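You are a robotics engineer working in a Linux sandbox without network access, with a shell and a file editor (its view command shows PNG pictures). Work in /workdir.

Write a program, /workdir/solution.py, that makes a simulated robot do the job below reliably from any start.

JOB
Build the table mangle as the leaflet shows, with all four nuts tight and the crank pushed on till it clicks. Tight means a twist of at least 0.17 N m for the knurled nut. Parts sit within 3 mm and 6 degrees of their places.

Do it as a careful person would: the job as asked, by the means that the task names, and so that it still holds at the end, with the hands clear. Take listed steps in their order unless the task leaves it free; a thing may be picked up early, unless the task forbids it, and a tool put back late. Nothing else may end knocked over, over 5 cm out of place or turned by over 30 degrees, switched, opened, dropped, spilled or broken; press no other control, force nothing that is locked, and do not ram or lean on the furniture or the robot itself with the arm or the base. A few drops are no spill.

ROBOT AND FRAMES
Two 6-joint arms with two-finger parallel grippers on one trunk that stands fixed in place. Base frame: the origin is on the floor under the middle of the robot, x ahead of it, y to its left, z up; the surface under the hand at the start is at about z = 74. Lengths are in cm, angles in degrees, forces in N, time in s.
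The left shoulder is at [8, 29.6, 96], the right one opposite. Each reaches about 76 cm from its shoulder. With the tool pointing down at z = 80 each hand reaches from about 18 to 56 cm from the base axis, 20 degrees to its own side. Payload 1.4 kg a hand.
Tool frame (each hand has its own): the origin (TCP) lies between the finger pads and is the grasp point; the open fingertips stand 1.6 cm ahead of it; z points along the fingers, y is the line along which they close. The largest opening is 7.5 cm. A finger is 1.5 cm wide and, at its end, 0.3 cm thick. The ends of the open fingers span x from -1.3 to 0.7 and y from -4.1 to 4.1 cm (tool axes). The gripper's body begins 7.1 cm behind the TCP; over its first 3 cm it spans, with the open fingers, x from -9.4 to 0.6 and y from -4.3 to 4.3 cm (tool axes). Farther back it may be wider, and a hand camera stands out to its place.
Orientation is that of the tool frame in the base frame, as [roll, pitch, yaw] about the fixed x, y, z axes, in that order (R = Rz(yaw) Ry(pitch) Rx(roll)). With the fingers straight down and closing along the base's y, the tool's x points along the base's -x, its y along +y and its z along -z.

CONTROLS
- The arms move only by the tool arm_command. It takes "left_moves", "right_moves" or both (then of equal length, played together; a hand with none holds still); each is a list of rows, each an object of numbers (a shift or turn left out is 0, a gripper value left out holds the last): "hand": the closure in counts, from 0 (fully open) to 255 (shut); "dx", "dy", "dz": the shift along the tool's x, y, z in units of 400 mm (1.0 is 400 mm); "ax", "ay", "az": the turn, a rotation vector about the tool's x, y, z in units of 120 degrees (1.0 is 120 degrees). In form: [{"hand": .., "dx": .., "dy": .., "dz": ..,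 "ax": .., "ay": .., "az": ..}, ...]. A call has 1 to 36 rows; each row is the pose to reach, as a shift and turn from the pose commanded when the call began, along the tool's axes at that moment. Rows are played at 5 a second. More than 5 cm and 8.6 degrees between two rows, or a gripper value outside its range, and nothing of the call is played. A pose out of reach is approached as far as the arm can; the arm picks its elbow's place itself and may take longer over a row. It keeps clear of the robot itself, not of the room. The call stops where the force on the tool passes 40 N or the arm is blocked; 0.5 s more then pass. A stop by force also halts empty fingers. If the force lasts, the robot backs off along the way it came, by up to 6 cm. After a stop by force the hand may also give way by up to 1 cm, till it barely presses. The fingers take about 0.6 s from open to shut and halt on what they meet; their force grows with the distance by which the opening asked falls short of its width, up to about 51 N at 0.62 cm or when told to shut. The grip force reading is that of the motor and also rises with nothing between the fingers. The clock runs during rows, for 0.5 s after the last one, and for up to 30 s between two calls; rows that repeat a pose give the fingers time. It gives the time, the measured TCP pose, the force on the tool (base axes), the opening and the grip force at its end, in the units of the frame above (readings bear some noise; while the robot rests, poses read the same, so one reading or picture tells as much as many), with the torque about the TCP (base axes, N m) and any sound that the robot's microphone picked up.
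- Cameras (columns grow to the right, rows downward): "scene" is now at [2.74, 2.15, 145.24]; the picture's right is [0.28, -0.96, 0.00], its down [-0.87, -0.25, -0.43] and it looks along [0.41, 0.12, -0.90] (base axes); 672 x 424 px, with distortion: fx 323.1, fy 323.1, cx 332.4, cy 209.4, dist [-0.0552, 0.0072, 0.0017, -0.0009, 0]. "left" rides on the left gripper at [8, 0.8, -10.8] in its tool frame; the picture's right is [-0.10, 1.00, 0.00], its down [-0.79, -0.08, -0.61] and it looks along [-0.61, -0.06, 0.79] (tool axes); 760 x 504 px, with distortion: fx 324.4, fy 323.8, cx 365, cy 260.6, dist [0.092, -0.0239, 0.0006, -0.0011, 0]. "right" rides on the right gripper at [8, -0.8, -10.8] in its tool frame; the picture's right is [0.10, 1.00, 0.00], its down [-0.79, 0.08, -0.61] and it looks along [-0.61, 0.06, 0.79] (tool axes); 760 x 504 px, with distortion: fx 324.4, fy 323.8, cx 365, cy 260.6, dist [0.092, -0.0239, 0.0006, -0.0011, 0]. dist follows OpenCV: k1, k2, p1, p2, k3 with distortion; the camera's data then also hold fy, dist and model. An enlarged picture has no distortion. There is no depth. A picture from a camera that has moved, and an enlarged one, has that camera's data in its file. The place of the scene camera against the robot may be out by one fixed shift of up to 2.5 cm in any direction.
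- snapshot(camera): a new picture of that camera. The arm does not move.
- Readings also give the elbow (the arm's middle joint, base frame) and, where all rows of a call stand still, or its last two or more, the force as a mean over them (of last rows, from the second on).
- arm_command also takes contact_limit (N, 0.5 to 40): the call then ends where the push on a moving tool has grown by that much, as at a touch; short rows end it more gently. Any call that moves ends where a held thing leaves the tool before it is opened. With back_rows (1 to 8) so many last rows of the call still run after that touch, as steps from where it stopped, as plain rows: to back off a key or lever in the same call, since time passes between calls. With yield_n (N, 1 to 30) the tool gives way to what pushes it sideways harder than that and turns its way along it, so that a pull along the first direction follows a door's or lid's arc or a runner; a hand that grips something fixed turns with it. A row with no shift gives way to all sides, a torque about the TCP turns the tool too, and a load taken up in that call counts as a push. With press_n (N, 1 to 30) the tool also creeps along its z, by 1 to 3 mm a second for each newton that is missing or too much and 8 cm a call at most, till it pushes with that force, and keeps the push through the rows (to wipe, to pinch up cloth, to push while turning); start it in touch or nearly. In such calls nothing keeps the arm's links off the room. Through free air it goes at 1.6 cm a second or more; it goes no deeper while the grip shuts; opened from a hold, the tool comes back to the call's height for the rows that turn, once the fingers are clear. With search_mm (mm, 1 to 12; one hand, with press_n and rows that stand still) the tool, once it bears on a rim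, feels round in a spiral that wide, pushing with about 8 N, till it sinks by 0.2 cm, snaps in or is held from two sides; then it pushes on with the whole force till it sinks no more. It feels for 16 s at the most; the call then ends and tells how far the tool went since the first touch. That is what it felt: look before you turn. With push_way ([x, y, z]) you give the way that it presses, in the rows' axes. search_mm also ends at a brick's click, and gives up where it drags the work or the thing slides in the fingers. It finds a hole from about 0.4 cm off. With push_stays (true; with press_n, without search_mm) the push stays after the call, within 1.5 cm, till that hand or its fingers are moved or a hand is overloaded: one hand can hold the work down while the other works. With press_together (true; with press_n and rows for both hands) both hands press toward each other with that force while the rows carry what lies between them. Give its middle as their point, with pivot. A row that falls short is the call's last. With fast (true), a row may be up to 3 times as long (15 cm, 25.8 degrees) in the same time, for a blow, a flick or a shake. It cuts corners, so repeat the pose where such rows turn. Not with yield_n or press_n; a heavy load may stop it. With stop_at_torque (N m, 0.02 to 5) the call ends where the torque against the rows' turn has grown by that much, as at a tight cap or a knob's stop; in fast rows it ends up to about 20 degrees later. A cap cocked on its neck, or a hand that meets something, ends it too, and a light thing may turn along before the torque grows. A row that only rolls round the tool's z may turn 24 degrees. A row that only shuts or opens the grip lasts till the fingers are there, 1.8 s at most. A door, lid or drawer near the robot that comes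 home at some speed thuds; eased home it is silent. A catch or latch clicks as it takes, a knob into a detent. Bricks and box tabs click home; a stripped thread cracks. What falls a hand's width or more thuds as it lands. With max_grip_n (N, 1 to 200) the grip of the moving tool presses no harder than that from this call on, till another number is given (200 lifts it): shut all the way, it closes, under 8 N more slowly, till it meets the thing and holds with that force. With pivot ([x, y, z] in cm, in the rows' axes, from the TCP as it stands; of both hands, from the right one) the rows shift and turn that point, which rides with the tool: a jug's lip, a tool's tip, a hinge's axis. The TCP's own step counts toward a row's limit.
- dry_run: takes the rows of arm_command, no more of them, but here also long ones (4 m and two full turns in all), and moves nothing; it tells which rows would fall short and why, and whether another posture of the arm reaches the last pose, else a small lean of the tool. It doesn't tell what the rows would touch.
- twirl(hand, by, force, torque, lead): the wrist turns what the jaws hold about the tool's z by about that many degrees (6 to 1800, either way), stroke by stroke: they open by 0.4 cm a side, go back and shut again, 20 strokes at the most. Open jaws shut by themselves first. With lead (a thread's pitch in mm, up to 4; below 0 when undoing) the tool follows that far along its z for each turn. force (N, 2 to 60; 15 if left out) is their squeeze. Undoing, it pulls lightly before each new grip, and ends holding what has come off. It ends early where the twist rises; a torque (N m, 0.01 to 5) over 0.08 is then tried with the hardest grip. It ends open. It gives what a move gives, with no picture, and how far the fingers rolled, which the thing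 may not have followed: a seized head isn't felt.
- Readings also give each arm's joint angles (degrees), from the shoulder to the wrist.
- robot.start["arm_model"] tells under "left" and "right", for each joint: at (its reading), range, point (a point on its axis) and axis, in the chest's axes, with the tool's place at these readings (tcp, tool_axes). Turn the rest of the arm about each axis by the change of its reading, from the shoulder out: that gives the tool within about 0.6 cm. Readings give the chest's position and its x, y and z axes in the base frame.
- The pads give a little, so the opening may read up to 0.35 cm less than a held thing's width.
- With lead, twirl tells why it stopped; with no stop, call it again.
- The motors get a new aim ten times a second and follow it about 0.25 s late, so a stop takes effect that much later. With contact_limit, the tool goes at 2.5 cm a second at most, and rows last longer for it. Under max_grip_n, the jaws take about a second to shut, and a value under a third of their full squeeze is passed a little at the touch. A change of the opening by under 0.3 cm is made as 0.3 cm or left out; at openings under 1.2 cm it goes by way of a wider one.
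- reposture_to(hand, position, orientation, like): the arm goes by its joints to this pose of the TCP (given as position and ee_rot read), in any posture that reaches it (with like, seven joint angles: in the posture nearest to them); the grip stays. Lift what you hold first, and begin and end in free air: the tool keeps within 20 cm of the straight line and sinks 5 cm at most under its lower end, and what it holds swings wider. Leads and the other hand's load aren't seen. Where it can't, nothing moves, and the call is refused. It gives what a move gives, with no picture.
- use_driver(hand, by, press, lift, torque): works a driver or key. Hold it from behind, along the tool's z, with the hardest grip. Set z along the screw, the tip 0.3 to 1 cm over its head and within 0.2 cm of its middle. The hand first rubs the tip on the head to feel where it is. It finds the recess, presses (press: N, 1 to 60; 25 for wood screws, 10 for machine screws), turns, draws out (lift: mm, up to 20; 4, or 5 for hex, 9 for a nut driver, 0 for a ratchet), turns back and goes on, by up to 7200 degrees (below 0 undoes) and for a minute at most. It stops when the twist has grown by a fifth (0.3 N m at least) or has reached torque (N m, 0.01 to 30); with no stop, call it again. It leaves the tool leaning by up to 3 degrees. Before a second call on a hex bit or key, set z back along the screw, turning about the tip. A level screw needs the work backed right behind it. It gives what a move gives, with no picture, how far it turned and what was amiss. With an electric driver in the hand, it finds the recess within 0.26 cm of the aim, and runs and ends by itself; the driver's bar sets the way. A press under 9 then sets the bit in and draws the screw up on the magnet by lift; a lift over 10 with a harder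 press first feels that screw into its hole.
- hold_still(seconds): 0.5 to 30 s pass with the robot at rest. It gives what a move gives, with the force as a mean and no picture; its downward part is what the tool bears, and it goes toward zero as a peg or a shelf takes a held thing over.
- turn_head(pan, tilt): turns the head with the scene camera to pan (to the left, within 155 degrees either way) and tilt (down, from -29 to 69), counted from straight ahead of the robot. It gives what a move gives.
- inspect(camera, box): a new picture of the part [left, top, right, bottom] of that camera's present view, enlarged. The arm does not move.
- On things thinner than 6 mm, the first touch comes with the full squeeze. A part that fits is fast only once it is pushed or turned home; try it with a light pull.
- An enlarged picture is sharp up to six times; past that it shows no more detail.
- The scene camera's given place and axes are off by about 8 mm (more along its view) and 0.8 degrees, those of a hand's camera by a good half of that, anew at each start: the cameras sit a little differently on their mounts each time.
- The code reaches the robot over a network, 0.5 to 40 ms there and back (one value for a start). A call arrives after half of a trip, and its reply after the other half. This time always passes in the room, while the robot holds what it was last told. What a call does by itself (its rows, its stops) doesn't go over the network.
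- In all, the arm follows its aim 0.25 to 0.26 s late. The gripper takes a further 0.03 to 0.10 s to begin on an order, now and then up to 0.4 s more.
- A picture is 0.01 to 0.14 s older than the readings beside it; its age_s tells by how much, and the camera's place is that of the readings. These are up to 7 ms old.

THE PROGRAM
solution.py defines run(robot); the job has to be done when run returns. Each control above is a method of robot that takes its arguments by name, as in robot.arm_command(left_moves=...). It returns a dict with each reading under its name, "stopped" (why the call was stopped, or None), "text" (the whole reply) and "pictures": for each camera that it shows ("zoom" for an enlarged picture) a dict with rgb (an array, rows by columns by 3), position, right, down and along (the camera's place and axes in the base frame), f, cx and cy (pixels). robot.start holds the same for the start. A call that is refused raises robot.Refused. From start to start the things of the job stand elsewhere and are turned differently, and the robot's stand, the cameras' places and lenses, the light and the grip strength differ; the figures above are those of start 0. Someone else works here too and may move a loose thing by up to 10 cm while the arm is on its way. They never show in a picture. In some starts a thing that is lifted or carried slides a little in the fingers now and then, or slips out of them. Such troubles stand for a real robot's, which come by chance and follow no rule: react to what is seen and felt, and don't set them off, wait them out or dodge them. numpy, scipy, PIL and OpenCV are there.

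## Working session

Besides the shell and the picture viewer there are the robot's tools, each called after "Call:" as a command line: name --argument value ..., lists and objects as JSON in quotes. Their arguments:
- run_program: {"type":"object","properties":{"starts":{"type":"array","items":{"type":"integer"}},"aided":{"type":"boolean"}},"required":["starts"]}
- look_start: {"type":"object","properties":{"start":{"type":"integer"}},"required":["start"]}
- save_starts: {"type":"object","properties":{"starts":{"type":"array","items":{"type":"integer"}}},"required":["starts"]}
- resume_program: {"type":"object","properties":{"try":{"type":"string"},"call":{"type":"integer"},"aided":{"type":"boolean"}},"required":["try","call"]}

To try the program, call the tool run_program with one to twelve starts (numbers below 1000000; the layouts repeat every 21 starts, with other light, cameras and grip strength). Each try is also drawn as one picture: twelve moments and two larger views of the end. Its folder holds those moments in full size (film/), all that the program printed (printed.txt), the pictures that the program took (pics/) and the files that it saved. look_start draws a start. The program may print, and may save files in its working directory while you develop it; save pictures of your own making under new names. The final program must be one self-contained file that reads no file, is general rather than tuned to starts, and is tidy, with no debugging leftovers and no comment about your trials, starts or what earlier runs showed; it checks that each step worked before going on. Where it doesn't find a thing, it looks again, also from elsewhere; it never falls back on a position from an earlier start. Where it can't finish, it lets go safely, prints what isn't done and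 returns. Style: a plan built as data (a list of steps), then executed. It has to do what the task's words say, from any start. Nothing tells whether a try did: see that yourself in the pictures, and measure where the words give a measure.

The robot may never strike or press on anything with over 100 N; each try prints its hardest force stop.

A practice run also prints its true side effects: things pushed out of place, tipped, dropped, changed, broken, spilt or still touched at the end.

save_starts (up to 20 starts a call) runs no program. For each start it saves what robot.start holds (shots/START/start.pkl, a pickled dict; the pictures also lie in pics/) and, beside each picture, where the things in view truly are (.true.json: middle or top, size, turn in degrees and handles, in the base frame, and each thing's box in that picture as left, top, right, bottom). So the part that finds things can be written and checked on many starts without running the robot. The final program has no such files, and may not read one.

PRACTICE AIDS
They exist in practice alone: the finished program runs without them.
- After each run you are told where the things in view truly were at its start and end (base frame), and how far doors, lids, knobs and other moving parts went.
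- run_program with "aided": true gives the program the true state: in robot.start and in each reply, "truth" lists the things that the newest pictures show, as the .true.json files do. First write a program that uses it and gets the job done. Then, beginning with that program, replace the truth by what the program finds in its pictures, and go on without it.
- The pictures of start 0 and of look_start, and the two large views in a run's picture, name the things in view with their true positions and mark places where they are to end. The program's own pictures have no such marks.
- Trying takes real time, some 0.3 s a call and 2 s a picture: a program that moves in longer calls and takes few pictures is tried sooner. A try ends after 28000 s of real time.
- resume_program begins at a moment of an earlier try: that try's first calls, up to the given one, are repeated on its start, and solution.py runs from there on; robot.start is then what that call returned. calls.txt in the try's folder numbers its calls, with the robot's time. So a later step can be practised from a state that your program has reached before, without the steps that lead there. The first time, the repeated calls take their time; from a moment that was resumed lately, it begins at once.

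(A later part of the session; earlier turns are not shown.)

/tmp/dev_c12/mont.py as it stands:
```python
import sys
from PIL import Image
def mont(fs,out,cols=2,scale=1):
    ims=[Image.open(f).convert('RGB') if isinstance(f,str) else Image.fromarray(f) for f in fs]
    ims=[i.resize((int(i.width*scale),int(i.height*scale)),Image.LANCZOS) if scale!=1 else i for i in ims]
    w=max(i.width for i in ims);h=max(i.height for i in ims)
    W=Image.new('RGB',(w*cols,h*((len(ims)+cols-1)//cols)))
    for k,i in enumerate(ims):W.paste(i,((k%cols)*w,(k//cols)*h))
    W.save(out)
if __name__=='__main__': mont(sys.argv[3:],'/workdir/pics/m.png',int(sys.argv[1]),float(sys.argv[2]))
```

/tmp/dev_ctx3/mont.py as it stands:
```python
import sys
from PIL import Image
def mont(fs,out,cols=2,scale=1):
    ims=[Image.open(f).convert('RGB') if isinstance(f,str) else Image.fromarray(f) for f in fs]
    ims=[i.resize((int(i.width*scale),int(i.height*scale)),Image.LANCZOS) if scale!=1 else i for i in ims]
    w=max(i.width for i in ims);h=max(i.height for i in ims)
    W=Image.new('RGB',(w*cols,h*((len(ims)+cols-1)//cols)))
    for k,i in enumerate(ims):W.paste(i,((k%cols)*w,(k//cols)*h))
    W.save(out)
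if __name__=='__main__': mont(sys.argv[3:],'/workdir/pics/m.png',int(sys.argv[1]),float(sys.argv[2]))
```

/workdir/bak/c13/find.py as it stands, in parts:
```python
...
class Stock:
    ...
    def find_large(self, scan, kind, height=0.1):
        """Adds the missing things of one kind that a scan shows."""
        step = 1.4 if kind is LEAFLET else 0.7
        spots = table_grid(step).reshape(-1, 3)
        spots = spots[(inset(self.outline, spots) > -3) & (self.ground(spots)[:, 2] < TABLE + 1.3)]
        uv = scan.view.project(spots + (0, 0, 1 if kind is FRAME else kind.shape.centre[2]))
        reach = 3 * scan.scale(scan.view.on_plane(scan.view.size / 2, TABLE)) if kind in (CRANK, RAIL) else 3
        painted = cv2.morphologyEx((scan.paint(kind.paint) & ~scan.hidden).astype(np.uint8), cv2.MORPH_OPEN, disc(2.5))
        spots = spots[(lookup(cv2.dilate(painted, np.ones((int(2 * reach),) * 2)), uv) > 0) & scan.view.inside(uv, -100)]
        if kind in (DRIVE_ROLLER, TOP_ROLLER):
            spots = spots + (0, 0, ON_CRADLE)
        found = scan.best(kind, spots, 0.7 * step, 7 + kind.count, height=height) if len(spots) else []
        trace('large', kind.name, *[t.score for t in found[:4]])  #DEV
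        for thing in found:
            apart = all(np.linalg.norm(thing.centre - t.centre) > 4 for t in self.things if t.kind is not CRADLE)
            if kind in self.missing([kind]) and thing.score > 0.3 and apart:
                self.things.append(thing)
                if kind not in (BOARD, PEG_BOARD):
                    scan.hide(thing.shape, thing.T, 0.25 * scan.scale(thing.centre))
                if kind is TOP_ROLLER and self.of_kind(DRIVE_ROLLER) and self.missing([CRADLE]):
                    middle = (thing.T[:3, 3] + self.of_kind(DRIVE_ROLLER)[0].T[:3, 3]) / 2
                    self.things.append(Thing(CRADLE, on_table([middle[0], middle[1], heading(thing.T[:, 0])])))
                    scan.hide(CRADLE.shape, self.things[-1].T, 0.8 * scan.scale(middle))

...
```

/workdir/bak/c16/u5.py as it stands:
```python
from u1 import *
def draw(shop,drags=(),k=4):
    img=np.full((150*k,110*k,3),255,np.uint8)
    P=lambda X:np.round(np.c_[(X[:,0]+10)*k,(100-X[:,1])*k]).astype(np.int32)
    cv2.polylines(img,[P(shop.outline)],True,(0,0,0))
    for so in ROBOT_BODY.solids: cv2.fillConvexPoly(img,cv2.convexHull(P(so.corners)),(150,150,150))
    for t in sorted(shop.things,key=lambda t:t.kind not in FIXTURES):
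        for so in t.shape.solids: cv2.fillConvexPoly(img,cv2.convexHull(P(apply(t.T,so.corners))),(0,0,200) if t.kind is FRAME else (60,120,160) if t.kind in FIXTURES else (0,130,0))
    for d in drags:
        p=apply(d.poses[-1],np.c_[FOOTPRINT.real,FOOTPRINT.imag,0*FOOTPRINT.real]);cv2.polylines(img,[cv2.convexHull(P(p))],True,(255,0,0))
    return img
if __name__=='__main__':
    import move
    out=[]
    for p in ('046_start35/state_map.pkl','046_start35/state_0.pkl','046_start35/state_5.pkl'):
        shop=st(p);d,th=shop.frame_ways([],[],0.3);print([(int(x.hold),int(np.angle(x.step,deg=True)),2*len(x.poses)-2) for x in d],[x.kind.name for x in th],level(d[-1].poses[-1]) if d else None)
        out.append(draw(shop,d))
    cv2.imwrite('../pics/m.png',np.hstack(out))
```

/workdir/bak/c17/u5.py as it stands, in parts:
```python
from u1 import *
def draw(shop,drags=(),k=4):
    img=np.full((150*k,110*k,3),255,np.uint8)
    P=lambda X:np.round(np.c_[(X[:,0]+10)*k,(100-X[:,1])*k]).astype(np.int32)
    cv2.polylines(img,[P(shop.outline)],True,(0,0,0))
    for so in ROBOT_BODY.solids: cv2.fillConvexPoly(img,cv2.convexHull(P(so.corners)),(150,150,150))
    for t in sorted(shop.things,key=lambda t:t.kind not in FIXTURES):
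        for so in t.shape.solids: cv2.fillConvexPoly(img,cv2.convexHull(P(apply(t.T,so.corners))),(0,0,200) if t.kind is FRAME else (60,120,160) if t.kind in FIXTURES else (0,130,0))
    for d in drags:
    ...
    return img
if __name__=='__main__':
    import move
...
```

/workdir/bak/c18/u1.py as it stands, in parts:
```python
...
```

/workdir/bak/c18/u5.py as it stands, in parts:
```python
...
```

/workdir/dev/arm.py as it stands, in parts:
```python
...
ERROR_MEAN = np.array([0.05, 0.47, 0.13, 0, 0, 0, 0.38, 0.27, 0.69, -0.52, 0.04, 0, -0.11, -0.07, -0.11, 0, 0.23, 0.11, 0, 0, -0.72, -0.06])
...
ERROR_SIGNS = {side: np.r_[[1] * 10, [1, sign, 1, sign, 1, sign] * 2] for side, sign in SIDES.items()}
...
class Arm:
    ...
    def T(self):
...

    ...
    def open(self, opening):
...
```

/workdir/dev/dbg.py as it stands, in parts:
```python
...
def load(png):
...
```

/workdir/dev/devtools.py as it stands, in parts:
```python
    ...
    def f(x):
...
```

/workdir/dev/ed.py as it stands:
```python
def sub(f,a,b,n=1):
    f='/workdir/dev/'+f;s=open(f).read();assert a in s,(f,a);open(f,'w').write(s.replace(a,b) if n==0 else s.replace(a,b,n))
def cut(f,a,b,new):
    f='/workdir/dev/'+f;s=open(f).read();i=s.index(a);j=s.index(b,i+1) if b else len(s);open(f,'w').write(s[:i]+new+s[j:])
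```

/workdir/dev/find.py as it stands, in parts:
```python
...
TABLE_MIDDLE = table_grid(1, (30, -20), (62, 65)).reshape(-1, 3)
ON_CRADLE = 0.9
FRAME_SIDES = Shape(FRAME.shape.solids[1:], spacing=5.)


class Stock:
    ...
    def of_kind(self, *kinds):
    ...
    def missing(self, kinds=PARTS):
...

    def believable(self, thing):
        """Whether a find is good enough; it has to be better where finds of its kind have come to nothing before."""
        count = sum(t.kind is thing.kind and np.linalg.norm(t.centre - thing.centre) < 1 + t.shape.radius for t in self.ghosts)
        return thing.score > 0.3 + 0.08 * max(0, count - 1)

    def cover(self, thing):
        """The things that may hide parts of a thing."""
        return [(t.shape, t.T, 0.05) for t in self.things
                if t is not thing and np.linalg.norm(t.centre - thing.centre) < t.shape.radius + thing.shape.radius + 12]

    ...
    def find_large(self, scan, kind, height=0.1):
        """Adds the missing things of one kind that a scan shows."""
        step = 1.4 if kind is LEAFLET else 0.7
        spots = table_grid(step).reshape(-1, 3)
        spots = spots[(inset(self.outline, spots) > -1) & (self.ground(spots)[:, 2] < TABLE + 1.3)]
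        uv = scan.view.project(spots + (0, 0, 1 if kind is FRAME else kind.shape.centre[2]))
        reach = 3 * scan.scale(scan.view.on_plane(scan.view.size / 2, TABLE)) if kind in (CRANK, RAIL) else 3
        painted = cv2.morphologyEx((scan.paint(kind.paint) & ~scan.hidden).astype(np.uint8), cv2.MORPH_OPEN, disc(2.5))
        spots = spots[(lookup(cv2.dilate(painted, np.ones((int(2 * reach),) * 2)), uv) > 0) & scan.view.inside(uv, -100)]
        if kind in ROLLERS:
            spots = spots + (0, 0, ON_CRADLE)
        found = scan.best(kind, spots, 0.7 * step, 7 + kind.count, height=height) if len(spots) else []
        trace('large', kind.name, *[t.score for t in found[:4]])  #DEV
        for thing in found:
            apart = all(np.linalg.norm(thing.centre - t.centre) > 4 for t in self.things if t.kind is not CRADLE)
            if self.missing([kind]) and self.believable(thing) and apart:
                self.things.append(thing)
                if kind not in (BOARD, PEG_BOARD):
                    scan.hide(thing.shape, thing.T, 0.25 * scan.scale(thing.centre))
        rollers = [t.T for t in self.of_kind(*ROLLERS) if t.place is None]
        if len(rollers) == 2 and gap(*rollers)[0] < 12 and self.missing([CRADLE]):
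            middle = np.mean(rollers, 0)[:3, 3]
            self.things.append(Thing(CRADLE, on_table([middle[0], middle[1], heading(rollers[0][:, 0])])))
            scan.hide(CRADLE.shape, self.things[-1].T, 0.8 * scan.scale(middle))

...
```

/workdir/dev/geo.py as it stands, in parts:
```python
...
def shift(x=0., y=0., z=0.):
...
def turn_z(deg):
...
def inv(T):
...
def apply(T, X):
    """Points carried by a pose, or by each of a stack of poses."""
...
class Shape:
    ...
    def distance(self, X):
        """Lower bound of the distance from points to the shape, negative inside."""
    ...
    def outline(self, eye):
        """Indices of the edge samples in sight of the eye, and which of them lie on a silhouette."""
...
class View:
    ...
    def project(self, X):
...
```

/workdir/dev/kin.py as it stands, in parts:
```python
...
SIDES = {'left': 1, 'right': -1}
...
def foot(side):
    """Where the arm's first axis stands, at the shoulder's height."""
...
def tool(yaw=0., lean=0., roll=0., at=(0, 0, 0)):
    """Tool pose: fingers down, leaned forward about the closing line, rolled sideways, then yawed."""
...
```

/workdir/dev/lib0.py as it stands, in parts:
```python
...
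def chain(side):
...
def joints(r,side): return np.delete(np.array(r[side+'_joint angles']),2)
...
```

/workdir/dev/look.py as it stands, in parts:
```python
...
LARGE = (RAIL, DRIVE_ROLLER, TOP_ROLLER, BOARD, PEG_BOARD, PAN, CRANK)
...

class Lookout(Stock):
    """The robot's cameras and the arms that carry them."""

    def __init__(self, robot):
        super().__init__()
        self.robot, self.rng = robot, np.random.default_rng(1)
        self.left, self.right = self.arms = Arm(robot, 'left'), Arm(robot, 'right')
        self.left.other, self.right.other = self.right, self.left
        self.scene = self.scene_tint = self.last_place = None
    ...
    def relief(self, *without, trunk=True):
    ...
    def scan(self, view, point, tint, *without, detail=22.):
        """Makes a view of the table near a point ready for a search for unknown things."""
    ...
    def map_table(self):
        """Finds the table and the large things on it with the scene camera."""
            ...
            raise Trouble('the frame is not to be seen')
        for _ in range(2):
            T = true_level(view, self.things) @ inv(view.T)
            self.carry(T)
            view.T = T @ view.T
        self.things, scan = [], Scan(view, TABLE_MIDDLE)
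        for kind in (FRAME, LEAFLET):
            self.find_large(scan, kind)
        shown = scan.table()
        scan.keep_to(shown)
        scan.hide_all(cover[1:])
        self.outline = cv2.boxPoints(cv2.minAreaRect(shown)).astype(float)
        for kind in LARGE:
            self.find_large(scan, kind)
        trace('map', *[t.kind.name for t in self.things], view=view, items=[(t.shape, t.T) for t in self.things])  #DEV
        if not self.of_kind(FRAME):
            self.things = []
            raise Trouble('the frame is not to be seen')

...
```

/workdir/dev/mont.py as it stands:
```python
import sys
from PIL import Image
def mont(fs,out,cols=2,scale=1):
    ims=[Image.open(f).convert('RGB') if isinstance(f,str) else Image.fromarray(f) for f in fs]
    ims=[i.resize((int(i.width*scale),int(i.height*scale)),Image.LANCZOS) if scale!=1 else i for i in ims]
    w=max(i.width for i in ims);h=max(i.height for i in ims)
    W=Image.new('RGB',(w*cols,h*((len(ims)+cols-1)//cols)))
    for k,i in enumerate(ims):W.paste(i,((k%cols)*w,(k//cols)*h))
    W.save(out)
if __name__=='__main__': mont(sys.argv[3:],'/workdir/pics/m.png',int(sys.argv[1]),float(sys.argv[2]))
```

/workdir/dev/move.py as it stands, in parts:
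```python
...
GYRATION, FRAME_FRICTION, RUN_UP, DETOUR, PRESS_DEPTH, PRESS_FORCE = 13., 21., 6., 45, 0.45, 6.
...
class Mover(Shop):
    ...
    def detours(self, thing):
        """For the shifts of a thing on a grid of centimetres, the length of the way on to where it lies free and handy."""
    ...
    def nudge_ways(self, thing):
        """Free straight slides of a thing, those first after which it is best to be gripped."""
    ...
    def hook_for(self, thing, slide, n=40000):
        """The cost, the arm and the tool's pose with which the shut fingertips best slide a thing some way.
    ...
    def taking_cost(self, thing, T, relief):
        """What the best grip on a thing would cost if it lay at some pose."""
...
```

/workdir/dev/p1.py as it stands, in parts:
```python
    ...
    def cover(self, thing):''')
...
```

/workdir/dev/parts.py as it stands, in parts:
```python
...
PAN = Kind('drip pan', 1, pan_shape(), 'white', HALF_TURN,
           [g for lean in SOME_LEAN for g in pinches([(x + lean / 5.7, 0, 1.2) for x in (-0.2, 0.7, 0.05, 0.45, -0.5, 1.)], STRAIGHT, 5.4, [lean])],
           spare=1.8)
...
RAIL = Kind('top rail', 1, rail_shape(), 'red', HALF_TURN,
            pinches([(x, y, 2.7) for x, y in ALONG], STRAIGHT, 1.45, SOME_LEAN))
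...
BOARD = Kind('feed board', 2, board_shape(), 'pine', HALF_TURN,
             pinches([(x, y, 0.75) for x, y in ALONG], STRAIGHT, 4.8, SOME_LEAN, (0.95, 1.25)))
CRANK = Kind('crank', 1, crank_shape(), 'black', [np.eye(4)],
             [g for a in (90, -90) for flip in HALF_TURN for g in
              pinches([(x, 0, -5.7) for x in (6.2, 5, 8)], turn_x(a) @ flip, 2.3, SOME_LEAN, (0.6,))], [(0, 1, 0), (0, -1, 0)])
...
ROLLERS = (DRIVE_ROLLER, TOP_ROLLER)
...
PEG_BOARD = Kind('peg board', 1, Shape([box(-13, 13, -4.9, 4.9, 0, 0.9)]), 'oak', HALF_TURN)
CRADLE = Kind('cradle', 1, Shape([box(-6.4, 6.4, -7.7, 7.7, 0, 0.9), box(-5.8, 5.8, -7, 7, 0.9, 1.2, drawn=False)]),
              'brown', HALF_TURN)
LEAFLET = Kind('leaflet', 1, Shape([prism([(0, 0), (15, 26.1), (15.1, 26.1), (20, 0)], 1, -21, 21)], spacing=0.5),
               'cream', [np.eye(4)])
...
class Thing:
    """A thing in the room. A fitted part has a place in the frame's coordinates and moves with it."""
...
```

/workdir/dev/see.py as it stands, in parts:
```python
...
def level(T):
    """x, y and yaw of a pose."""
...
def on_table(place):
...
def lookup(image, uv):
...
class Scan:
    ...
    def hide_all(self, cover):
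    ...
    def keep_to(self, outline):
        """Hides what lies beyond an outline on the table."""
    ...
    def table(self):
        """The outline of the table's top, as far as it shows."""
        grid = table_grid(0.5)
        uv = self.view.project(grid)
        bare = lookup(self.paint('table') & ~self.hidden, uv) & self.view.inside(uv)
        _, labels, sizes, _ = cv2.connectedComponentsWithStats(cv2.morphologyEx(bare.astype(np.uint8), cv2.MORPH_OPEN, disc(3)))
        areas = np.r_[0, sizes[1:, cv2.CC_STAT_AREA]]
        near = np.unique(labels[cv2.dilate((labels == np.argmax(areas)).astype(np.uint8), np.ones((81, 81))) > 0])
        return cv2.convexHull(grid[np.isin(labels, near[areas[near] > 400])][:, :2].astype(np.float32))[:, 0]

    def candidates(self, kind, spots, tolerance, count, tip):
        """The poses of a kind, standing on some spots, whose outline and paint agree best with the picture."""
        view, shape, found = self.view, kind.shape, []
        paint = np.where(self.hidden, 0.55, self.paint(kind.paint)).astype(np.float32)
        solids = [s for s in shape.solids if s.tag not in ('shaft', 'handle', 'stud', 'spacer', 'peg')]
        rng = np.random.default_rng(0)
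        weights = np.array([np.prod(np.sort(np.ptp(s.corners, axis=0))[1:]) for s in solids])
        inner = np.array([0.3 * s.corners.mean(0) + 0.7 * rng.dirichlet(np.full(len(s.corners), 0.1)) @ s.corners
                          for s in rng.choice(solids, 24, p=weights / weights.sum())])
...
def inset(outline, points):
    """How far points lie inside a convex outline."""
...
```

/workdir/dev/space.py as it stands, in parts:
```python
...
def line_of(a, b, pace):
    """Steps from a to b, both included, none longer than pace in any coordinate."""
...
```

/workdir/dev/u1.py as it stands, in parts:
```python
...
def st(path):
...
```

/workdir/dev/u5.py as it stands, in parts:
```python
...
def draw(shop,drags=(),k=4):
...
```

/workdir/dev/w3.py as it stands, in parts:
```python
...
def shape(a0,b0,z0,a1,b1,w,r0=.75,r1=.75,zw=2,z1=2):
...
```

```bash
cd /workdir/dev; export PYTHONPATH=.:$PYTHONPATH; python3 - <<'E'
from ed import *
cut('see.py','''        areas = np.r_[0, sizes[1:, cv2.CC_STAT_AREA]]''','''    def candidates(''','''        areas = np.r_[0, sizes[1:, cv2.CC_STAT_AREA]]
        patches = [grid[labels == k] for k in np.argsort(-areas) if areas[k] > 200]

        def joined(patch):
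            a, b = patch[::5], patches[0][::20]
            i, j = np.unravel_index(np.linalg.norm(a[:, None] - b, axis=-1).argmin(), (len(a), len(b)))
            return np.sum(~lookup(self.hidden, self.view.project(line_of(a[i], b[j], 1.)))) < 21

        return cv2.convexHull(np.vstack([patches[0], *filter(joined, patches[1:])])[:, :2].astype(np.float32))[:, 0]

''')
sub('look.py','''        shown = scan.table()
        scan.keep_to(shown)
        scan.hide_all(cover[1:])
        self.outline = cv2.boxPoints(cv2.minAreaRect(shown)).astype(float)
''','''        scan.hide_all(cover[1:])
        self.outline = cv2.boxPoints(cv2.minAreaRect(scan.table())).astype(float)
        scan.keep_to(self.outline)
''')
E
grep -n "^from\|^import" see.py arm.py; grep -n "def stitch" -A22 *.py | cut -d- -f3- | head -30; ls ../runs/052_start59/pics | head -30 | tr '\n' ' '; cat ../runs/052_start59/pics/008_scene.json; grep -h "c1[0-9] large" ../runs/052*/log.txt | awk '{print $3,$4,$5}' | sort | grep -E '^(drive|top roller|drip|crank)' | tr '\n' ';'
```

```text
see.py:1:from arm import *
arm.py:1:from space import *
arm.py:2:from functools import lru_cache, reduce
arm.py:3:from scipy.optimize import least_squares
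s1.py:3:def stitch(wide,pictures,f=880.):
    views=[View(p) for p in pictures];whole=View(wide)
    lo=np.min([-v.c*f/v.f for v in views],0);hi=np.max([(v.size-1-v.c)*f/v.f for v in views],0)
    size=tuple(int(a) for a in hi-lo)
    total,weight=np.zeros(size[::-1]+(3,),np.float32),np.zeros(size[::-1],np.float32)
    for v in views:
        M=np.c_[np.eye(2)*f/v.f,-lo-v.c*f/v.f]
        uv=np.stack(np.meshgrid(*[np.arange(10,n-10,6.) for n in v.size]),-1)
        a,b=sample(cv2.blur(v.rgb,(7,7)),uv)+1.,sample(cv2.blur(whole.rgb,(3,3)),(uv-v.c)*whole.f/v.f+whole.c)+1.
        ok=(np.maximum(a,b).max(-1)<245)&(a.min(-1)>40)
        gain=np.median((b/a)[ok],0) if ok.sum()>50 else 1.
        w=np.minimum(*[np.minimum(a,n-1-a) for a,n in zip(np.ogrid[:v.size[1],:v.size[0]],v.size[::-1])]).astype(np.float32).clip(0,20)**2
        w=cv2.warpAffine(w,M,size);total+=cv2.warpAffine(v.rgb,M,size,flags=cv2.INTER_CUBIC,borderMode=cv2.BORDER_REPLICATE)*w[...,None]*np.float32(gain);weight+=w
    out=View(dict(pictures[0],rgb=(total/np.maximum(weight,1e-3)[...,None]).round().clip(0,255).astype(np.uint8),f=f,cx=-lo[0],cy=-lo[1]))
    out.valid=(weight>.5).astype(np.uint8)
    return out
def survey(d):
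    return stitch(load(sorted(glob.glob(d+'/pics/*_scene.png'))[1]),[load(p) for p in sorted(glob.glob(d+'/pics/*_zoom.png'))[:9]])

see.py:51:def stitch(wide, pictures, f=880.):
    """One sharp view from enlarged parts of a wide picture, evened out in brightness."""
    views, whole = [View(p) for p in pictures], View(wide)
    lo = np.min([-v.c * f / v.f for v in views], 0)
    size = tuple(int(n) for n in np.max([(v.size - 1 - v.c) * f / v.f for v in views], 0) - lo)
    total, weight = np.zeros(size[::-1] + (3,), np.float32), np.zeros(size[::-1], np.float32)
    glare = np.zeros(size[::-1], bool)
    for v in views:
        uv = np.stack(np.meshgrid(*[np.arange(10, n - 10, 6.) for n in v.size]), -1)
        a = sample(cv2.blur(v.rgb, (7, 7)), uv) + 1.
        b = sample(cv2.blur(whole.rgb, (3, 3)), (uv - v.c) * whole.f / v.f + whole.c) + 1.
000_left.json 000_left.png 000_right.json 000_right.png 000_scene.json 000_scene.png 008_scene.json 008_scene.png 009_zoom.json 009_zoom.png 010_zoom.json 010_zoom.png 011_zoom.json 011_zoom.png 012_zoom.json 012_zoom.png 013_zoom.json 013_zoom.png 014_zoom.json 014_zoom.png 015_zoom.json 015_zoom.png 016_zoom.json 016_zoom.png 017_zoom.json 017_zoom.png 020_zoom.json 020_zoom.png 022_zoom.json 022_zoom.png {"position": [1.01, 6.75, 146.19], "right": [0.7687, -0.6397, 0.0], "down": [-0.5422, -0.6515, -0.5306], "along": [0.3394, 0.4078, -0.8476], "f": 297.5, "cx": 332.4, "cy": 209.4, "fy": 297.5, "dist": [-0.0552, 0.0072, 0.0017, -0.0009, 0], "model": "radial", "age_s": 0.046}crank 0.01 ;crank 0.48 0.47;crank 0.54 0.53;crank 0.54 0.54;crank 0.58 0.58;crank 0.62 0.62;crank 0.63 0.63;drip pan 0.14;drip pan 0.38;drip pan 0.59;drip pan 0.61;drip pan 0.62;drip pan 0.69;drip pan 0.71;drive roller 0.00;drive roller 0.63;drive roller 0.64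;drive roller 0.65;drive roller 0.65;drive roller 0.67;drive roller 0.67;top roller 0.51;top roller 0.51;top roller 0.58;top roller 0.59;top roller 0.62;top roller 0.62;top roller 0.64;
```

```bash
cd /workdir/dev; export PYTHONPATH=.:$PYTHONPATH; python3 - <<'E'
from ed import *
sub('find.py','''            apart = all(np.linalg.norm(thing.centre - t.centre) > 4 for t in self.things if t.kind is not CRADLE)
            if self.missing([kind]) and self.believable(thing) and apart:
''','''            apart = all(np.linalg.norm(thing.centre - t.centre) > 4 for t in self.things if t.kind is not CRADLE)
            if self.missing([kind]) and self.believable(thing) and apart and not self.clashes(thing):
''')
sub('find.py','''    def cover(self, thing):''','''    def clashes(self, thing):
        """Whether a find reaches into the leaflet, whose drawings may look like parts."""
        points = apply(thing.T, thing.kind.skin)
        return any(np.mean(t.shape.distance(apply(inv(t.T), points)) < 0) > 0.15 for t in self.of_kind(LEAFLET))

    def cover(self, thing):''')
E
cat > t_map.py <<'E'
from u5 import *
import glob,json,sys
def pic(f): return dict(json.load(open(f[:-3]+'json')),rgb=cv2.imread(f)[...,::-1].copy())
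class Fake:
    def __init__(s,run):
        d='../runs/'+run+'/pics/';s.z=iter(sorted(glob.glob(d+'0??_zoom.png')));s.sc=sorted(glob.glob(d+'0??_scene.png'));s.start={'pictures':{'scene':pic(s.sc[0])}}
    def snapshot(s,camera): return {'pictures':{'scene':pic(s.sc[1])}}
    def inspect(s,camera,box): return {'pictures':{'zoom':pic(next(s.z))}}
    def turn_head(s,**k): pass
out=[]
for run in sys.argv[1:]:
    shop=st(run+'/state_map.pkl');old=shop.outline;shop.robot=Fake(run);shop.scene_fix=np.eye(4);shop.sightings=[]
    for a in shop.arms:
        sw=115*SIDES[a.side];a.errors=ERROR_MEAN*ERROR_SIGNS[a.side];a.measured=a.commanded=chain(a.side,a.joints(tool(sw,8,0,foot(a.side)+apply(turn_z(sw),(21,0,5))))[0])[0]
    shop.map_table();print(run,np.round(cv2.minAreaRect(shop.outline.astype(np.float32))[1]),np.round(cv2.minAreaRect(old.astype(np.float32))[1]),[(t.kind.name[:6],round(float(t.score),2)) for t in shop.things],flush=True)
    out.append(cv2.resize(draw(shop),None,fx=.6,fy=.6,interpolation=cv2.INTER_AREA))
cv2.imwrite('../pics/m_%s.png'%sys.argv[1],np.hstack(out))
E
python3 t_map.py 052_start59 052_start63 052_start54 & python3 t_map.py 052_start69 052_start81 052_start51; wait; rm -f ../pics/m.png; python3 mont.py 2 1 ../pics/m_052_start59.png ../pics/m_052_start69.png
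```

```text
052_start69 [129.  67.] [129.  71.] [('frame', 0.69), ('leafle', 0.89), ('top ra', 0.71), ('drive ', 0.67), ('top ro', 0.58), ('cradle', 0.0), ('feed b', 0.8), ('feed b', 0.79), ('peg bo', 0.68), ('crank', 0.48)]
052_start59 [ 74. 129.] [ 74. 103.] [('frame', 0.57), ('leafle', 0.55), ('top ra', 0.69), ('top ro', 0.4), ('feed b', 0.77), ('feed b', 0.75), ('peg bo', 0.76), ('drip p', 0.56)]
052_start63 [130.  71.] [130.  71.] [('frame', 0.66), ('leafle', 0.88), ('top ra', 0.74), ('drive ', 0.64), ('top ro', 0.51), ('cradle', 0.0), ('feed b', 0.82), ('feed b', 0.76), ('peg bo', 0.78), ('drip p', 0.62), ('crank', 0.63)]
052_start81 [130.  73.] [ 73. 129.] [('frame', 0.62), ('leafle', 0.69), ('top ra', 0.67), ('drive ', 0.65), ('top ro', 0.62), ('cradle', 0.0), ('feed b', 0.79), ('feed b', 0.76), ('peg bo', 0.75), ('drip p', 0.69), ('crank', 0.58)]
052_start51 [ 72. 129.] [ 72. 129.] [('frame', 0.72), ('leafle', 0.6), ('top ra', 0.7), ('drive ', 0.63), ('top ro', 0.62), ('cradle', 0.0), ('feed b', 0.83), ('feed b', 0.81), ('peg bo', 0.8), ('drip p', 0.71), ('crank', 0.62)]
052_start54 [129.  71.] [129.  71.] [('frame', 0.67), ('leafle', 0.91), ('top ra', 0.74), ('drive ', 0.65), ('top ro', 0.64), ('cradle', 0.0), ('feed b', 0.81), ('feed b', 0.78), ('peg bo', 0.75), ('drip p', 0.61), ('crank', 0.54)]
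```

View /workdir/pics/m.png

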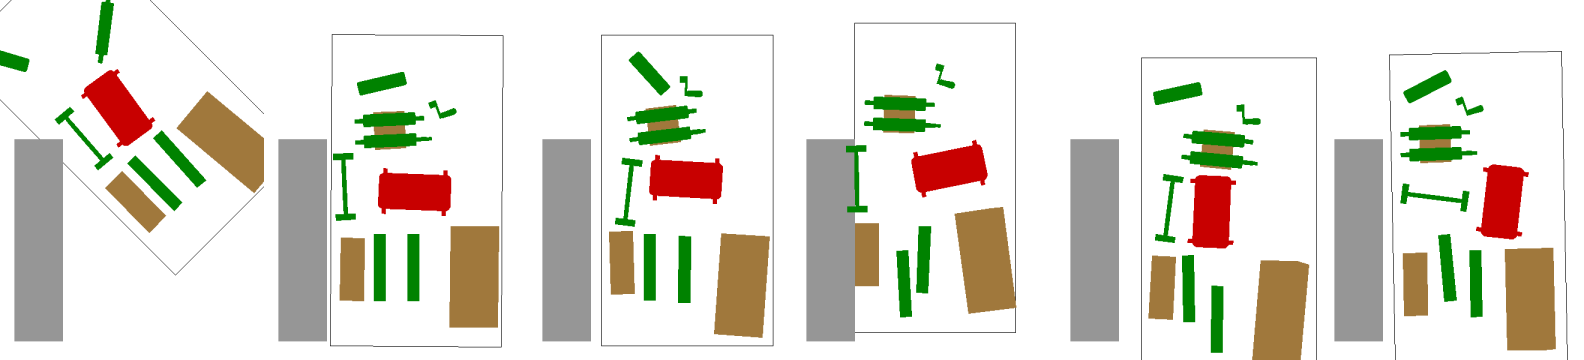

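```bash
cd /workdir/dev; export PYTHONPATH=.:$PYTHONPATH; python3 - <<'E'
from ed import *
cut('find.py','''    def believable(self, thing):''','''    def clashes(''','''    def believable(self, thing):
        """Whether a find is good enough.

        It has to be better where finds of its kind have come to nothing, and while a thing like it is missing as well."""
        count = sum(t.kind is thing.kind and np.linalg.norm(t.centre - thing.centre) < 1 + t.shape.radius for t in self.ghosts)
        return thing.score > 0.3 + 0.08 * max(0, count - 1) + 0.14 * (thing.kind in PLAIN and len(self.missing(PLAIN)) > 1)

''')
sub('find.py','''ON_CRADLE = 0.9
''','''ON_CRADLE = 0.9
PLAIN = (*ROLLERS, PAN, CRANK)
''')
sub('find.py','inset(self.outline, spots) > -1)','inset(self.outline, spots) > -3)')
sub('look.py','''        self.outline = cv2.boxPoints(cv2.minAreaRect(scan.table())).astype(float)
        scan.keep_to(self.outline)
        for kind in LARGE:
            self.find_large(scan, kind)
''','''        self.outline = rectangle_round(scan.table())
        scan.keep_to(self.outline)
        for kind in LARGE:
            self.find_large(scan, kind)
        self.outline = rectangle_round(self.outline, *(apply(t.T, t.shape.corners)[:, :2] for t in self.of_kind(RAIL, PEG_BOARD)))
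''')
sub('look.py','''class Lookout(Stock):''','''def rectangle_round(*points):
    return cv2.boxPoints(cv2.minAreaRect(np.vstack(points).astype(np.float32))).astype(float)


class Lookout(Stock):''')
E
cd ..; W=150 ./L 052_start58 1125 1260 ' (sided|room|rest|side|rock|stroke|lower|align|collar|wiggle|drag|small) |c[0-9]+ (held|nut) ' | sed 's/merits.*#/#/' | head -70
```

```text
c1126 frame .56 [-.03 -.03 .05 -.06 0 -.19] #378
c1126   ERR feed board [-5.64 .02 -.08] tilt .57 [0, 0]
c1130 frame .57 [-.05 .01 .07 -.04 -.08 -.04] #381
c1130   ERR feed board [-5.56 .01 -.07] tilt .17 [0, 0]
c1136 frame .54 [-.11 .04 -.03 -.10 -.01 .08] #384
c1136   ERR feed board [-5.50 .03 -.47] tilt 3.36 [0, 3]
c1136 in? [.16 -.06 .74 .35 -3.27 -.15]
c1140 frame .69 [-.01 -.13 .05 -.32 -.03 .01] #386
c1140 fitted feed board .67 [-.50 -1.94 -1.21 .68 -.13 -.05] #388
c1140 verify .67 (-1.15 2.01 .70)
c1144 frame .67 [.04 .07 -.01 .16 .06 -.08] #389
c1144 fitted feed board .57 [-.66 -3.46 1.65 6.61 1.65 .29] #391
c1144 verify .57 (2.32 3.59 6.82)
c1144 poke left 2.02 [.10 -.02 -1.00] [.18 -.98 .04] 2.00
c1148 frame .68 [.10 .02 -.05 .28 .16 .49] #392
c1151 poked 0 -.01 [.09 -.06 .03] .15 False
c1152 poked 0 0 [.13 -.11 -.23] .18 False
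c1153 poked 0 0 [.13 -.03 -.42] .21 False
c1154 poked 0 .30 [.13 -.07 -.61] .21 False
c1155 poked 0 .90 [.09 -.09 -.72] .21 False
c1156 poked 0 .20 [.06 -.09 -.86] .33 False
c1157 poked 0 .01 [.08 -.05 -1.03] .25 False
c1158 poked 0 .50 [.16 -.06 -1.19] .21 False
c1159 poked 0 .60 [.12 -.08 -1.38] .21 False
c1160 poked 0 .20 [.13 -.04 -1.60] .21 False
c1161 poked 0 .20 [.13 -.06 -1.82] .21 False
c1162 poked 0 .80 [.15 -.02 -1.95] .25 False
c1169 frame .60 [-.22 -.18 .07 -.39 -.03 -.21] #393
c1169 fitted feed board .54 [-.42 -3.24 .21 7.84 .56 -.27] #395
c1169 verify .54 (0.68 3.35 7.86)
c1169 TROUBLE the feed board does not sit in its place
c1169 TROUBLE the feed board is out of reach
c1184 small
c1184 missing #396
c1184 legs feed board 1 4.19 left leans 14.98 14.90 [39.36 -12.04 74.51] [49.72 19.28 83.02]
c1190 refine feed board .82 [-.15 -.02 .04] .24 #397
c1190 confirm feed board .84 .75
c1193 refine feed board .81 [-.01 0 -.05] .12 #398
c1195 gripped feed board 4.72 53.30 [.09 .04 -.08 -.01 .25 -.23]
c1201 frame .62 [.19 .17 -.11 -.07 -.59 -.22] #400
c1201 frame .62 [0 -.02 0 -.06 -.04 -.02] #403
c1201   ERR feed board [-.01 -.05 .09] tilt 1.75 [1, 0]
c1207 frame .68 [.05 0 -.03 .47 .25 -.07] #406
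c1207 frame .68 [0 0 0 .03 -.01 .01] #409
c1207   ERR feed board [.03 .08 -.07] tilt .71 [0, 0]
c1211 frame .72 [-.05 .01 .06 -.01 -.01 -.03] #412
c1211   ERR feed board [-.02 .06 -.07] tilt .59 [0, 0]
c1215 frame .62 [-.02 .02 .02 -.06 .03 .06] #415
c1215   ERR feed board [.02 .01 -.09] tilt .35 [0, 0]
c1215 in? [-.10 .03 .72 .10 -.07 .04]
c1219 frame .66 [-.11 -.03 .04 -.13 .25 -.08] #417
c1219 fitted feed board .79 [-.08 -.01 -.06 .22 0 .03] #419
c1219 verify .79 (-.05 .08 .22)
c1220   TRUE feed board [-.11 7.02 9.00] 0 tilt 0 [8.40 9.60]
c1221 STATE 20 t=2169 real=3677 cpu=323 MB=450
c1221 STEP 21 fit feed board
c1221 legs feed board 1 6.84 right leans 25.18 24.98 [54.42 -20.40 74.56] [35.89 20.44 83.06]
c1225 refine feed board .03 [1.41 1.30 .15] 4.10 #420
c1225 confirm feed board 0 .67
c1225 TROUBLE the feed board is no longer where it was
c1242 small
c1242 missing feed board #421
c1247 small
c1247 missing #422
c1247 nudge feed board 3.48 right [2.83 -2.83 0] [1.62 -4.94 1.55] [.45 .65 -.61] True
c1256 refine feed board .74 [.11 -.28 -.23] .62 #423
c1256 confirm feed board .80 1.00
```

```bash
cd /workdir; W=150 ./L 052_start58 1098 1125 ' (sided|room|rest|side|rock|stroke|lower|align|collar|wiggle|drag|small|TRUE) |c[0-9]+ (frame|nut) ' | head -20;  W=150 ./L 052_start58 1257 1400 ' (sided|room|rest|side|rock|stroke|lower|align|collar|wiggle|drag|small|TRUE) |c[0-9]+ (frame|nut) ' | head -40; cd dev; grep -n "^def best_fit" -A24 geo.py | cut -d- -f2-; grep -n "^def edge_score" -A14 geo.py | cut -d- -f2-
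```

```text
c1099 refine feed board .84 [.03 0 .03] .64 #358
c1101 gripped feed board 4.72 53.10 [-.12 .02 -.07 .11 -.04 .11]
c1106 held feed board .90 [.12 -.02 .01 .13 -.49 .23] #359
c1107 held feed board .66 [.18 -.02 .01 .10 -.50 .22] #362
c1107   ERR feed board [-5.30 0 .04] tilt .72 [0, 0]
c1110 held feed board .82 [.17 -.01 .07 .07 -.21 .18] #365
c1111 held feed board .62 [.37 -.01 .06 .32 .24 .20] #368
c1111   ERR feed board [-5.87 -.03 .04] tilt .76 [0, 0]
c1117 held feed board .84 [.41 0 .09 .33 -.38 .22] #371
c1118   ERR feed board [-5.65 0 -.07] tilt .52 [0, 1]
c1121 held feed board .83 [.41 0 .10 .33 -.34 .22] #374
c1122   ERR feed board [-5.75 .01 -.16] tilt .65 [0, 0]
c1125 held feed board .82 [.41 0 .09 .34 -.29 .21] #377
c1263 nudged [2.10 -2.87 -.78] [-4.20 .60 4.70]
c1264 TROUBLE no grip is to be had on the feed board
c1280 small
c1280 missing feed board #424
c1285 small
c1285 missing #425
c1285 nudge feed board 3.60 right [2.83 2.83 0] [-2.70 -11.21 1.32] [.48 .63 -.62] False
c1293 refine feed board .75 [.12 -.09 -.14] .52 #426
c1293 confirm feed board .44 .93
c1297 nudged [3.50 3.34 .44] [-3.50 -2.00 1.60]
c1298 TROUBLE no grip is to be had on the feed board
c1314 small
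c1314 missing feed board #427
c1319 small
c1319 missing #428
c1319 nudge feed board 2.58 right [1.04 -3.86 0] [3.32 -11.74 1.53] [.45 .14 -.88] True
c1327 refine feed board .79 [.78 -.15 -.06] .60 #429
c1327 confirm feed board .80 .50
c1334 nudged [.13 -4.38 -.66] [2.50 3.20 2.60]
c1335 TROUBLE no grip is to be had on the feed board
c1351 small
c1351 missing #430
c1351 nudge feed board 2.34 left [1.04 3.86 0] [.48 4.92 1.65] [.16 -.11 -.98] True
c1357 refine feed board .75 [-.15 1.33 -.08] .98 #431
c1357 confirm feed board .88 .63
c1364 nudged [.64 4.40 -.60] [-.70 -.40 -.70]
c1365 TROUBLE no grip is to be had on the feed board
c1378 small
c1378 missing feed board #432
c1382 small
c1382 missing #433
c1382 nudge feed board 2.83 left [1.04 -3.86 0] [2.11 -4.71 1.71] [.21 -.54 -.81] True
c1386 refine feed board .69 [.02 -.14 -.06] .38 #434
c1386 confirm feed board .63 .27
c1393 nudged [.92 -3.48 -.59] [-.50 1.50 3.80]
c1394 TROUBLE no grip is to be had on the feed board
442:def edge_score(views, shape, T, tolerance, cover=(), most=500):
    """Mean support of the shape's visible edges, silhouettes counting double."""
    total, count = 0., 1e-9
    for view in views:
        t = Trace(view, shape, T, 2.5 * tolerance, in_sight(view, shape, T, cover, most))
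        if t.n:
            weights = 0.5 + 0.5 * t.contour
            total, count = total + weights @ t.support(T, tolerance), count + weights.sum()
    return total / count


class Bundle:
    """Bodies that are fitted to several views together. Each hangs on another one by a soft tie; body 0 stands still."""

    def __init__(self):
```

```bash
cd /workdir; W=150 ./L 052_start58 1088 1098 ' (TRUE) ' | tail -4; cd dev; export PYTHONPATH=.:$PYTHONPATH; grep -h "^def best_fit" -A16 see.py geo.py; rm -f ../pics/m.png; python3 mont.py 3 0.8 ../runs/052_start58/dbg/{357,358,359,362,420,423}.jpg
```

```text
c1089 legs feed board 1 2.56 left leans 0 -.60 [24.00 20 74.60] [49.86 19.12 82.65]
c1096 refine feed board .68 [.07 .25 .26] 1.26 #357
c1096 confirm feed board .72 .71
def best_fit(views, shape, starts, hold, tolerance, cover=(), keep=6, fine=0.06, anchor=None):
    """Fits a shape from the most promising starting poses, held to each of them or to one anchor.

    Returns the score, the pose and its information."""
    if len(starts) > keep:
        starts = sorted(starts, key=lambda T: -edge_score(views, shape, T, tolerance, cover, 120))[:keep]
    reaches, priors = np.geomspace(3 * tolerance, 2.5 * fine, 4), [(T if anchor is None else anchor, hold) for T in starts]
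    fits = [fit_pose(views, shape, T, reaches, prior, cover, 300)[0] for T, prior in zip(starts, priors)]
    k = int(np.argmax([edge_score(views, shape, T, fine, cover) for T in fits])) if len(fits) > 1 else 0
    T, information = fit_pose(views, shape, fits[k], (2.5 * fine, 1.7 * fine), priors[k], cover, 900)
    return edge_score(views, shape, T, fine, cover), T, information


def stitch(wide, pictures, f=880.):
    """One sharp view from enlarged parts of a wide picture, evened out in brightness."""
    views, whole = [View(p) for p in pictures], View(wide)
    lo = np.min([-v.c * f / v.f for v in views], 0)
```

View /workdir/pics/m.png

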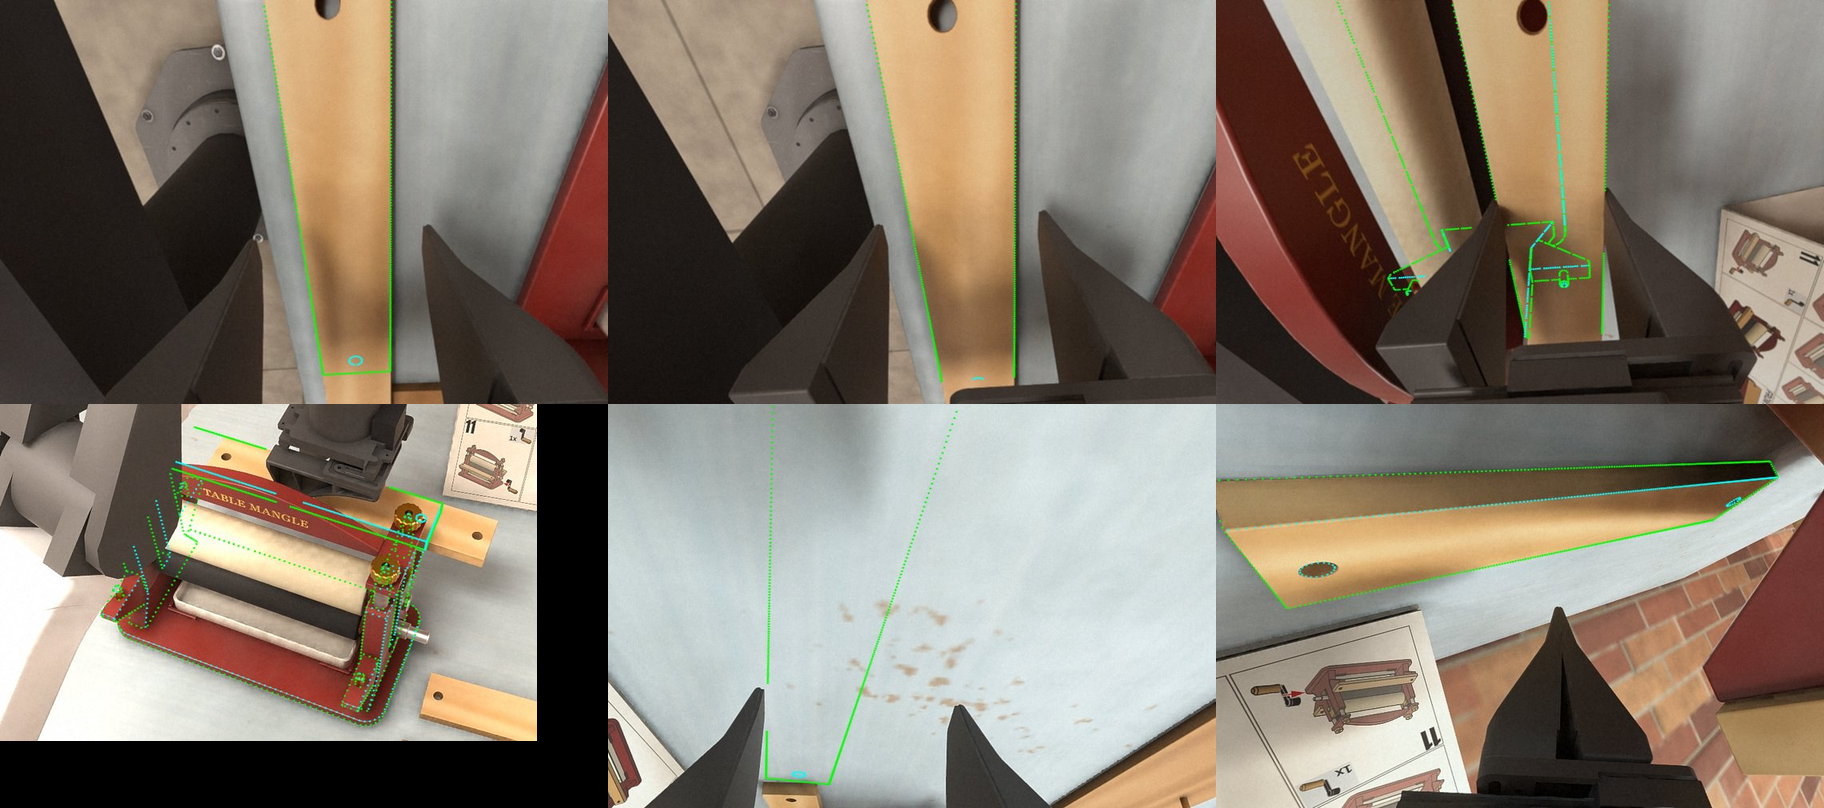

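```bash
cd /workdir/dev; export PYTHONPATH=.:$PYTHONPATH; grep -h "^def in_sight" -A18 geo.py;  grep -h "^class Trace" -A52 geo.py; cat > /tmp/a.py <<'E'
from u5 import *
import time
shop=st('052_start58/state_21.pkl')
for t in shop.things:
    if t.place is None: print(t.kind.name,t.centre,level(t.T)[2], t.T[:3,2])
if len(shop.of_kind(BOARD))<2: shop.things.append(Thing(BOARD,on_table([57.2,13.4,88])))
t=[t for t in shop.of_kind(BOARD) if t.place is None][0]
cv2.imwrite('../pics/m.png',draw(shop))
t0=time.time();d=shop.detours(t);print(d[DETOUR,DETOUR],(d<300).sum())
w=shop.nudge_ways(t);print(time.time()-t0)
for s in w[:8]: print(s,shop.taking_cost(t,shift(*s)@t.T,shop.relief(t)),d[tuple(np.round(DETOUR+s[:2]).astype(int))],shop.hook_for(t,s)[0],time.time()-t0)
E
rm -f ../pics/m.png; python3 /tmp/a.py
```

```text
def in_sight(view, shape, T, cover=(), most=500):
    """The edge samples of a shape that show in a view, and which of them lie on a silhouette."""
    M = inv(view.T) @ T
    index, contour = shape.outline(inv(M)[:3, 3])
    Y = apply(M, shape.points[index])
    uv = view.pixels(Y)
    step = view.pixels(Y + 0.05 * shape.tangents[index] @ M[:3, :3].T) - uv
    k = np.nonzero((Y[:, 2] > 2) & view.inside(uv) & (np.linalg.norm(step, axis=1) * Y[:, 2] > 0.01 * view.f))[0]
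    k = k[::1 + len(k) // (4 * most)]
    for other, U, grow in list(cover) + [c for c in view.cover if c[0] is not shape]:
        k = k[~other.blocks(apply(inv(U) @ T, shape.points[index[k]]), apply(inv(U), view.T[:3, 3]), grow)]
    if len(k) > most:
        k = k[np.linspace(0, len(k) - 1, most).astype(int)]
    return index[k], contour[k]


class Trace:
    """The edges of a shape that are in sight in one view, each with the image edges found across it."""

class Trace:
    """The edges of a shape that are in sight in one view, each with the image edges found across it."""

    def __init__(self, view, shape, T, reach, shown=None):
        M = inv(view.T) @ T
        index, self.contour = shown or in_sight(view, shape, T)
        self.view, self.reach, self.doubt, self.points, self.n = view, reach, shape.doubt, shape.points[index], len(index)
        Y = apply(M, self.points)
        self.uv = view.pixels(Y)
        if not self.n:
            return
        along = unit(view.pixels(Y + 0.05 * shape.tangents[index] @ M[:3, :3].T) - self.uv)
        self.normal = along[:, ::-1] * (1, -1)
        self.scale = view.f / np.median(Y[:, 2])
        pitch = max(1., reach * self.scale / 24)
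        half = max(3, int(reach * self.scale / pitch) + 2)
        offsets = np.arange(-half, half + 1) * pitch
        grid = self.uv[:, None] + offsets[None, :, None] * self.normal[:, None]
        image = view.tones(0.9 if pitch < 1.6 else 1.8 if pitch < 3.2 else 3.5)
        profile = sum(sample(image, grid + s * 2.2 * pitch * along[:, None]) for s in (-1, 0, 1)) / 3
        slope = np.linalg.norm(profile[:, 2:] - profile[:, :-2], axis=2)
        lit = slope * np.exp(shape.bloom * profile[:, 1:-1, 0])
        a, b, c = lit[:, :-2], lit[:, 1:-1], lit[:, 2:]
        peak = np.where((b > a) & (b >= c), slope[:, 1:-1], 0)
        best = np.argsort(-peak, axis=1)[:, :5]
        fraction = 0.5 * (a - c) / np.minimum(a - 2 * b + c, -1e-6)
        self.found = offsets[2:-2][best] + pitch * np.take_along_axis(fraction, best, 1).clip(-0.5, 0.5)
        strength = np.take_along_axis(peak, best, 1)
        self.strength = strength ** 2 / (strength ** 2 + 0.12 ** 2)

    def offsets(self, M):
        """How far each sample lies across its edge when the shape is at M in the camera's frame."""
        Y = apply(M, self.points)
        return ((self.view.pixels(Y) - self.uv) * self.normal).sum(1), Y

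    def match(self, offsets, sigma):
        """Soft assignment: residual (pixels) and weight of each sample."""
        residual = self.found - offsets[:, None]
        w = self.strength * np.exp(-0.5 * (residual / sigma) ** 2)
        total = w.sum(1)
        return (w * residual).sum(1) / (total + 1e-9), total / (total + 0.12)

    def jacobian(self, M, Y):
        """Change of the offsets with a small motion of the shape in its own frame."""
        g = np.c_[self.normal, -(self.normal * Y[:, :2]).sum(1) / Y[:, 2]] * (self.view.f / Y[:, 2:]) @ M[:3, :3]
        return np.c_[g, np.cross(self.points, g)]

    def equations(self, T, width):
        """Normal equations for a small motion of the shape in its own frame, from the edges within a share of the reach."""
        M, sigma = inv(self.view.T) @ T, max(1., width * self.reach * self.scale)
        offsets, Y = self.offsets(M)
        residual, weight = self.match(offsets, sigma)
        weight, J = weight * min(1., 40 / self.n) / (sigma ** 2 + (self.doubt * self.scale) ** 2), self.jacobian(M, Y)
frame [42.87 19.81 84.85] -95.15591815820801 [0. 0. 1.]
leaflet [ 77.7  -14.32  87.06] 4.2536385352082835 [0. 0. 1.]
cradle [42.52 47.42 74.6 ] -3.7264289235645345 [0. 0. 1.]
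peg board [ 28.29 -12.04  74.46] 89.98293801418158 [-0.01 -0.    1.  ]
crank [50.92 61.67 75.29] 1.0120204430848387 [-0.02  1.   -0.  ]
40.69903046905428 4498
1.1138534545898438
[ -0. -14.   0.] 2.9064764244104753 26.69903046905428 2.6605642124656352 1.9732260704040527
[-0. -8.  0.] 5.14 32.69903046905428 2.4665173673258995 2.721144676208496
[-0. -4.  0.] 6.509052554592303 36.69903046905428 2.5453515739602497 3.400367498397827
[1.04 3.86 0.  ] 6.7650187511455595 45.69903046905428 1.4083065789995677 4.067939281463623
[  3.62 -13.52   0.  ] inf 30.69903046905428 2.8299060400445635 4.702918291091919
[ 2.07 -7.73  0.  ] inf 34.69903046905428 2.7503705158929543 5.457120895385742
[-1.04 -3.86  0.  ] inf 35.69903046905428 2.690411551979436 6.173836946487427
[ 1.04 -3.86  0.  ] inf 37.69903046905428 2.45074435894015 6.948896646499634
```

```bash
cd /workdir/dev; export PYTHONPATH=.:$PYTHONPATH; cat > /tmp/a.py <<'E'
from u5 import *
import time
shop=st('052_start58/state_21.pkl');out=[]
t=Thing(BOARD,None);shop.things.append(t)
for n in (423,429,434):
    t.T=pickle.load(open('../runs/052_start58/dbg/%d.pkl'%n,'rb'))['items'][0]
    print(n,t.centre,level(t.T)[2],t.T[:3,2],shop.taking_cost(t,t.T,shop.relief(t)),shop.taking_cost(t,on_table(level(t.T)),shop.relief(t)));out.append(draw(shop))
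    d=shop.detours(t);w=shop.nudge_ways(t)
    for s in w[:4]: print('  ',s,shop.taking_cost(t,shift(*s)@t.T,shop.relief(t)),d[tuple(np.round(DETOUR+s[:2]).astype(int))].round(),round(shop.hook_for(t,s)[0],1))
cv2.imwrite('../pics/m.png',np.hstack(out))
E
rm -f ../pics/m.png; python3 /tmp/a.py
```

```text
423 [56.65 13.27 74.26] 96.31066702912604 [ 0.   -0.01  1.  ] inf inf
429 [59.41 14.59 74.34] 102.20055837011394 [-0.   -0.01  1.  ] inf 3.7054156307077557
434 [58.65 14.66 74.35] 102.85306223683298 [ 0. -0.  1.] inf 4.226069427795611
```

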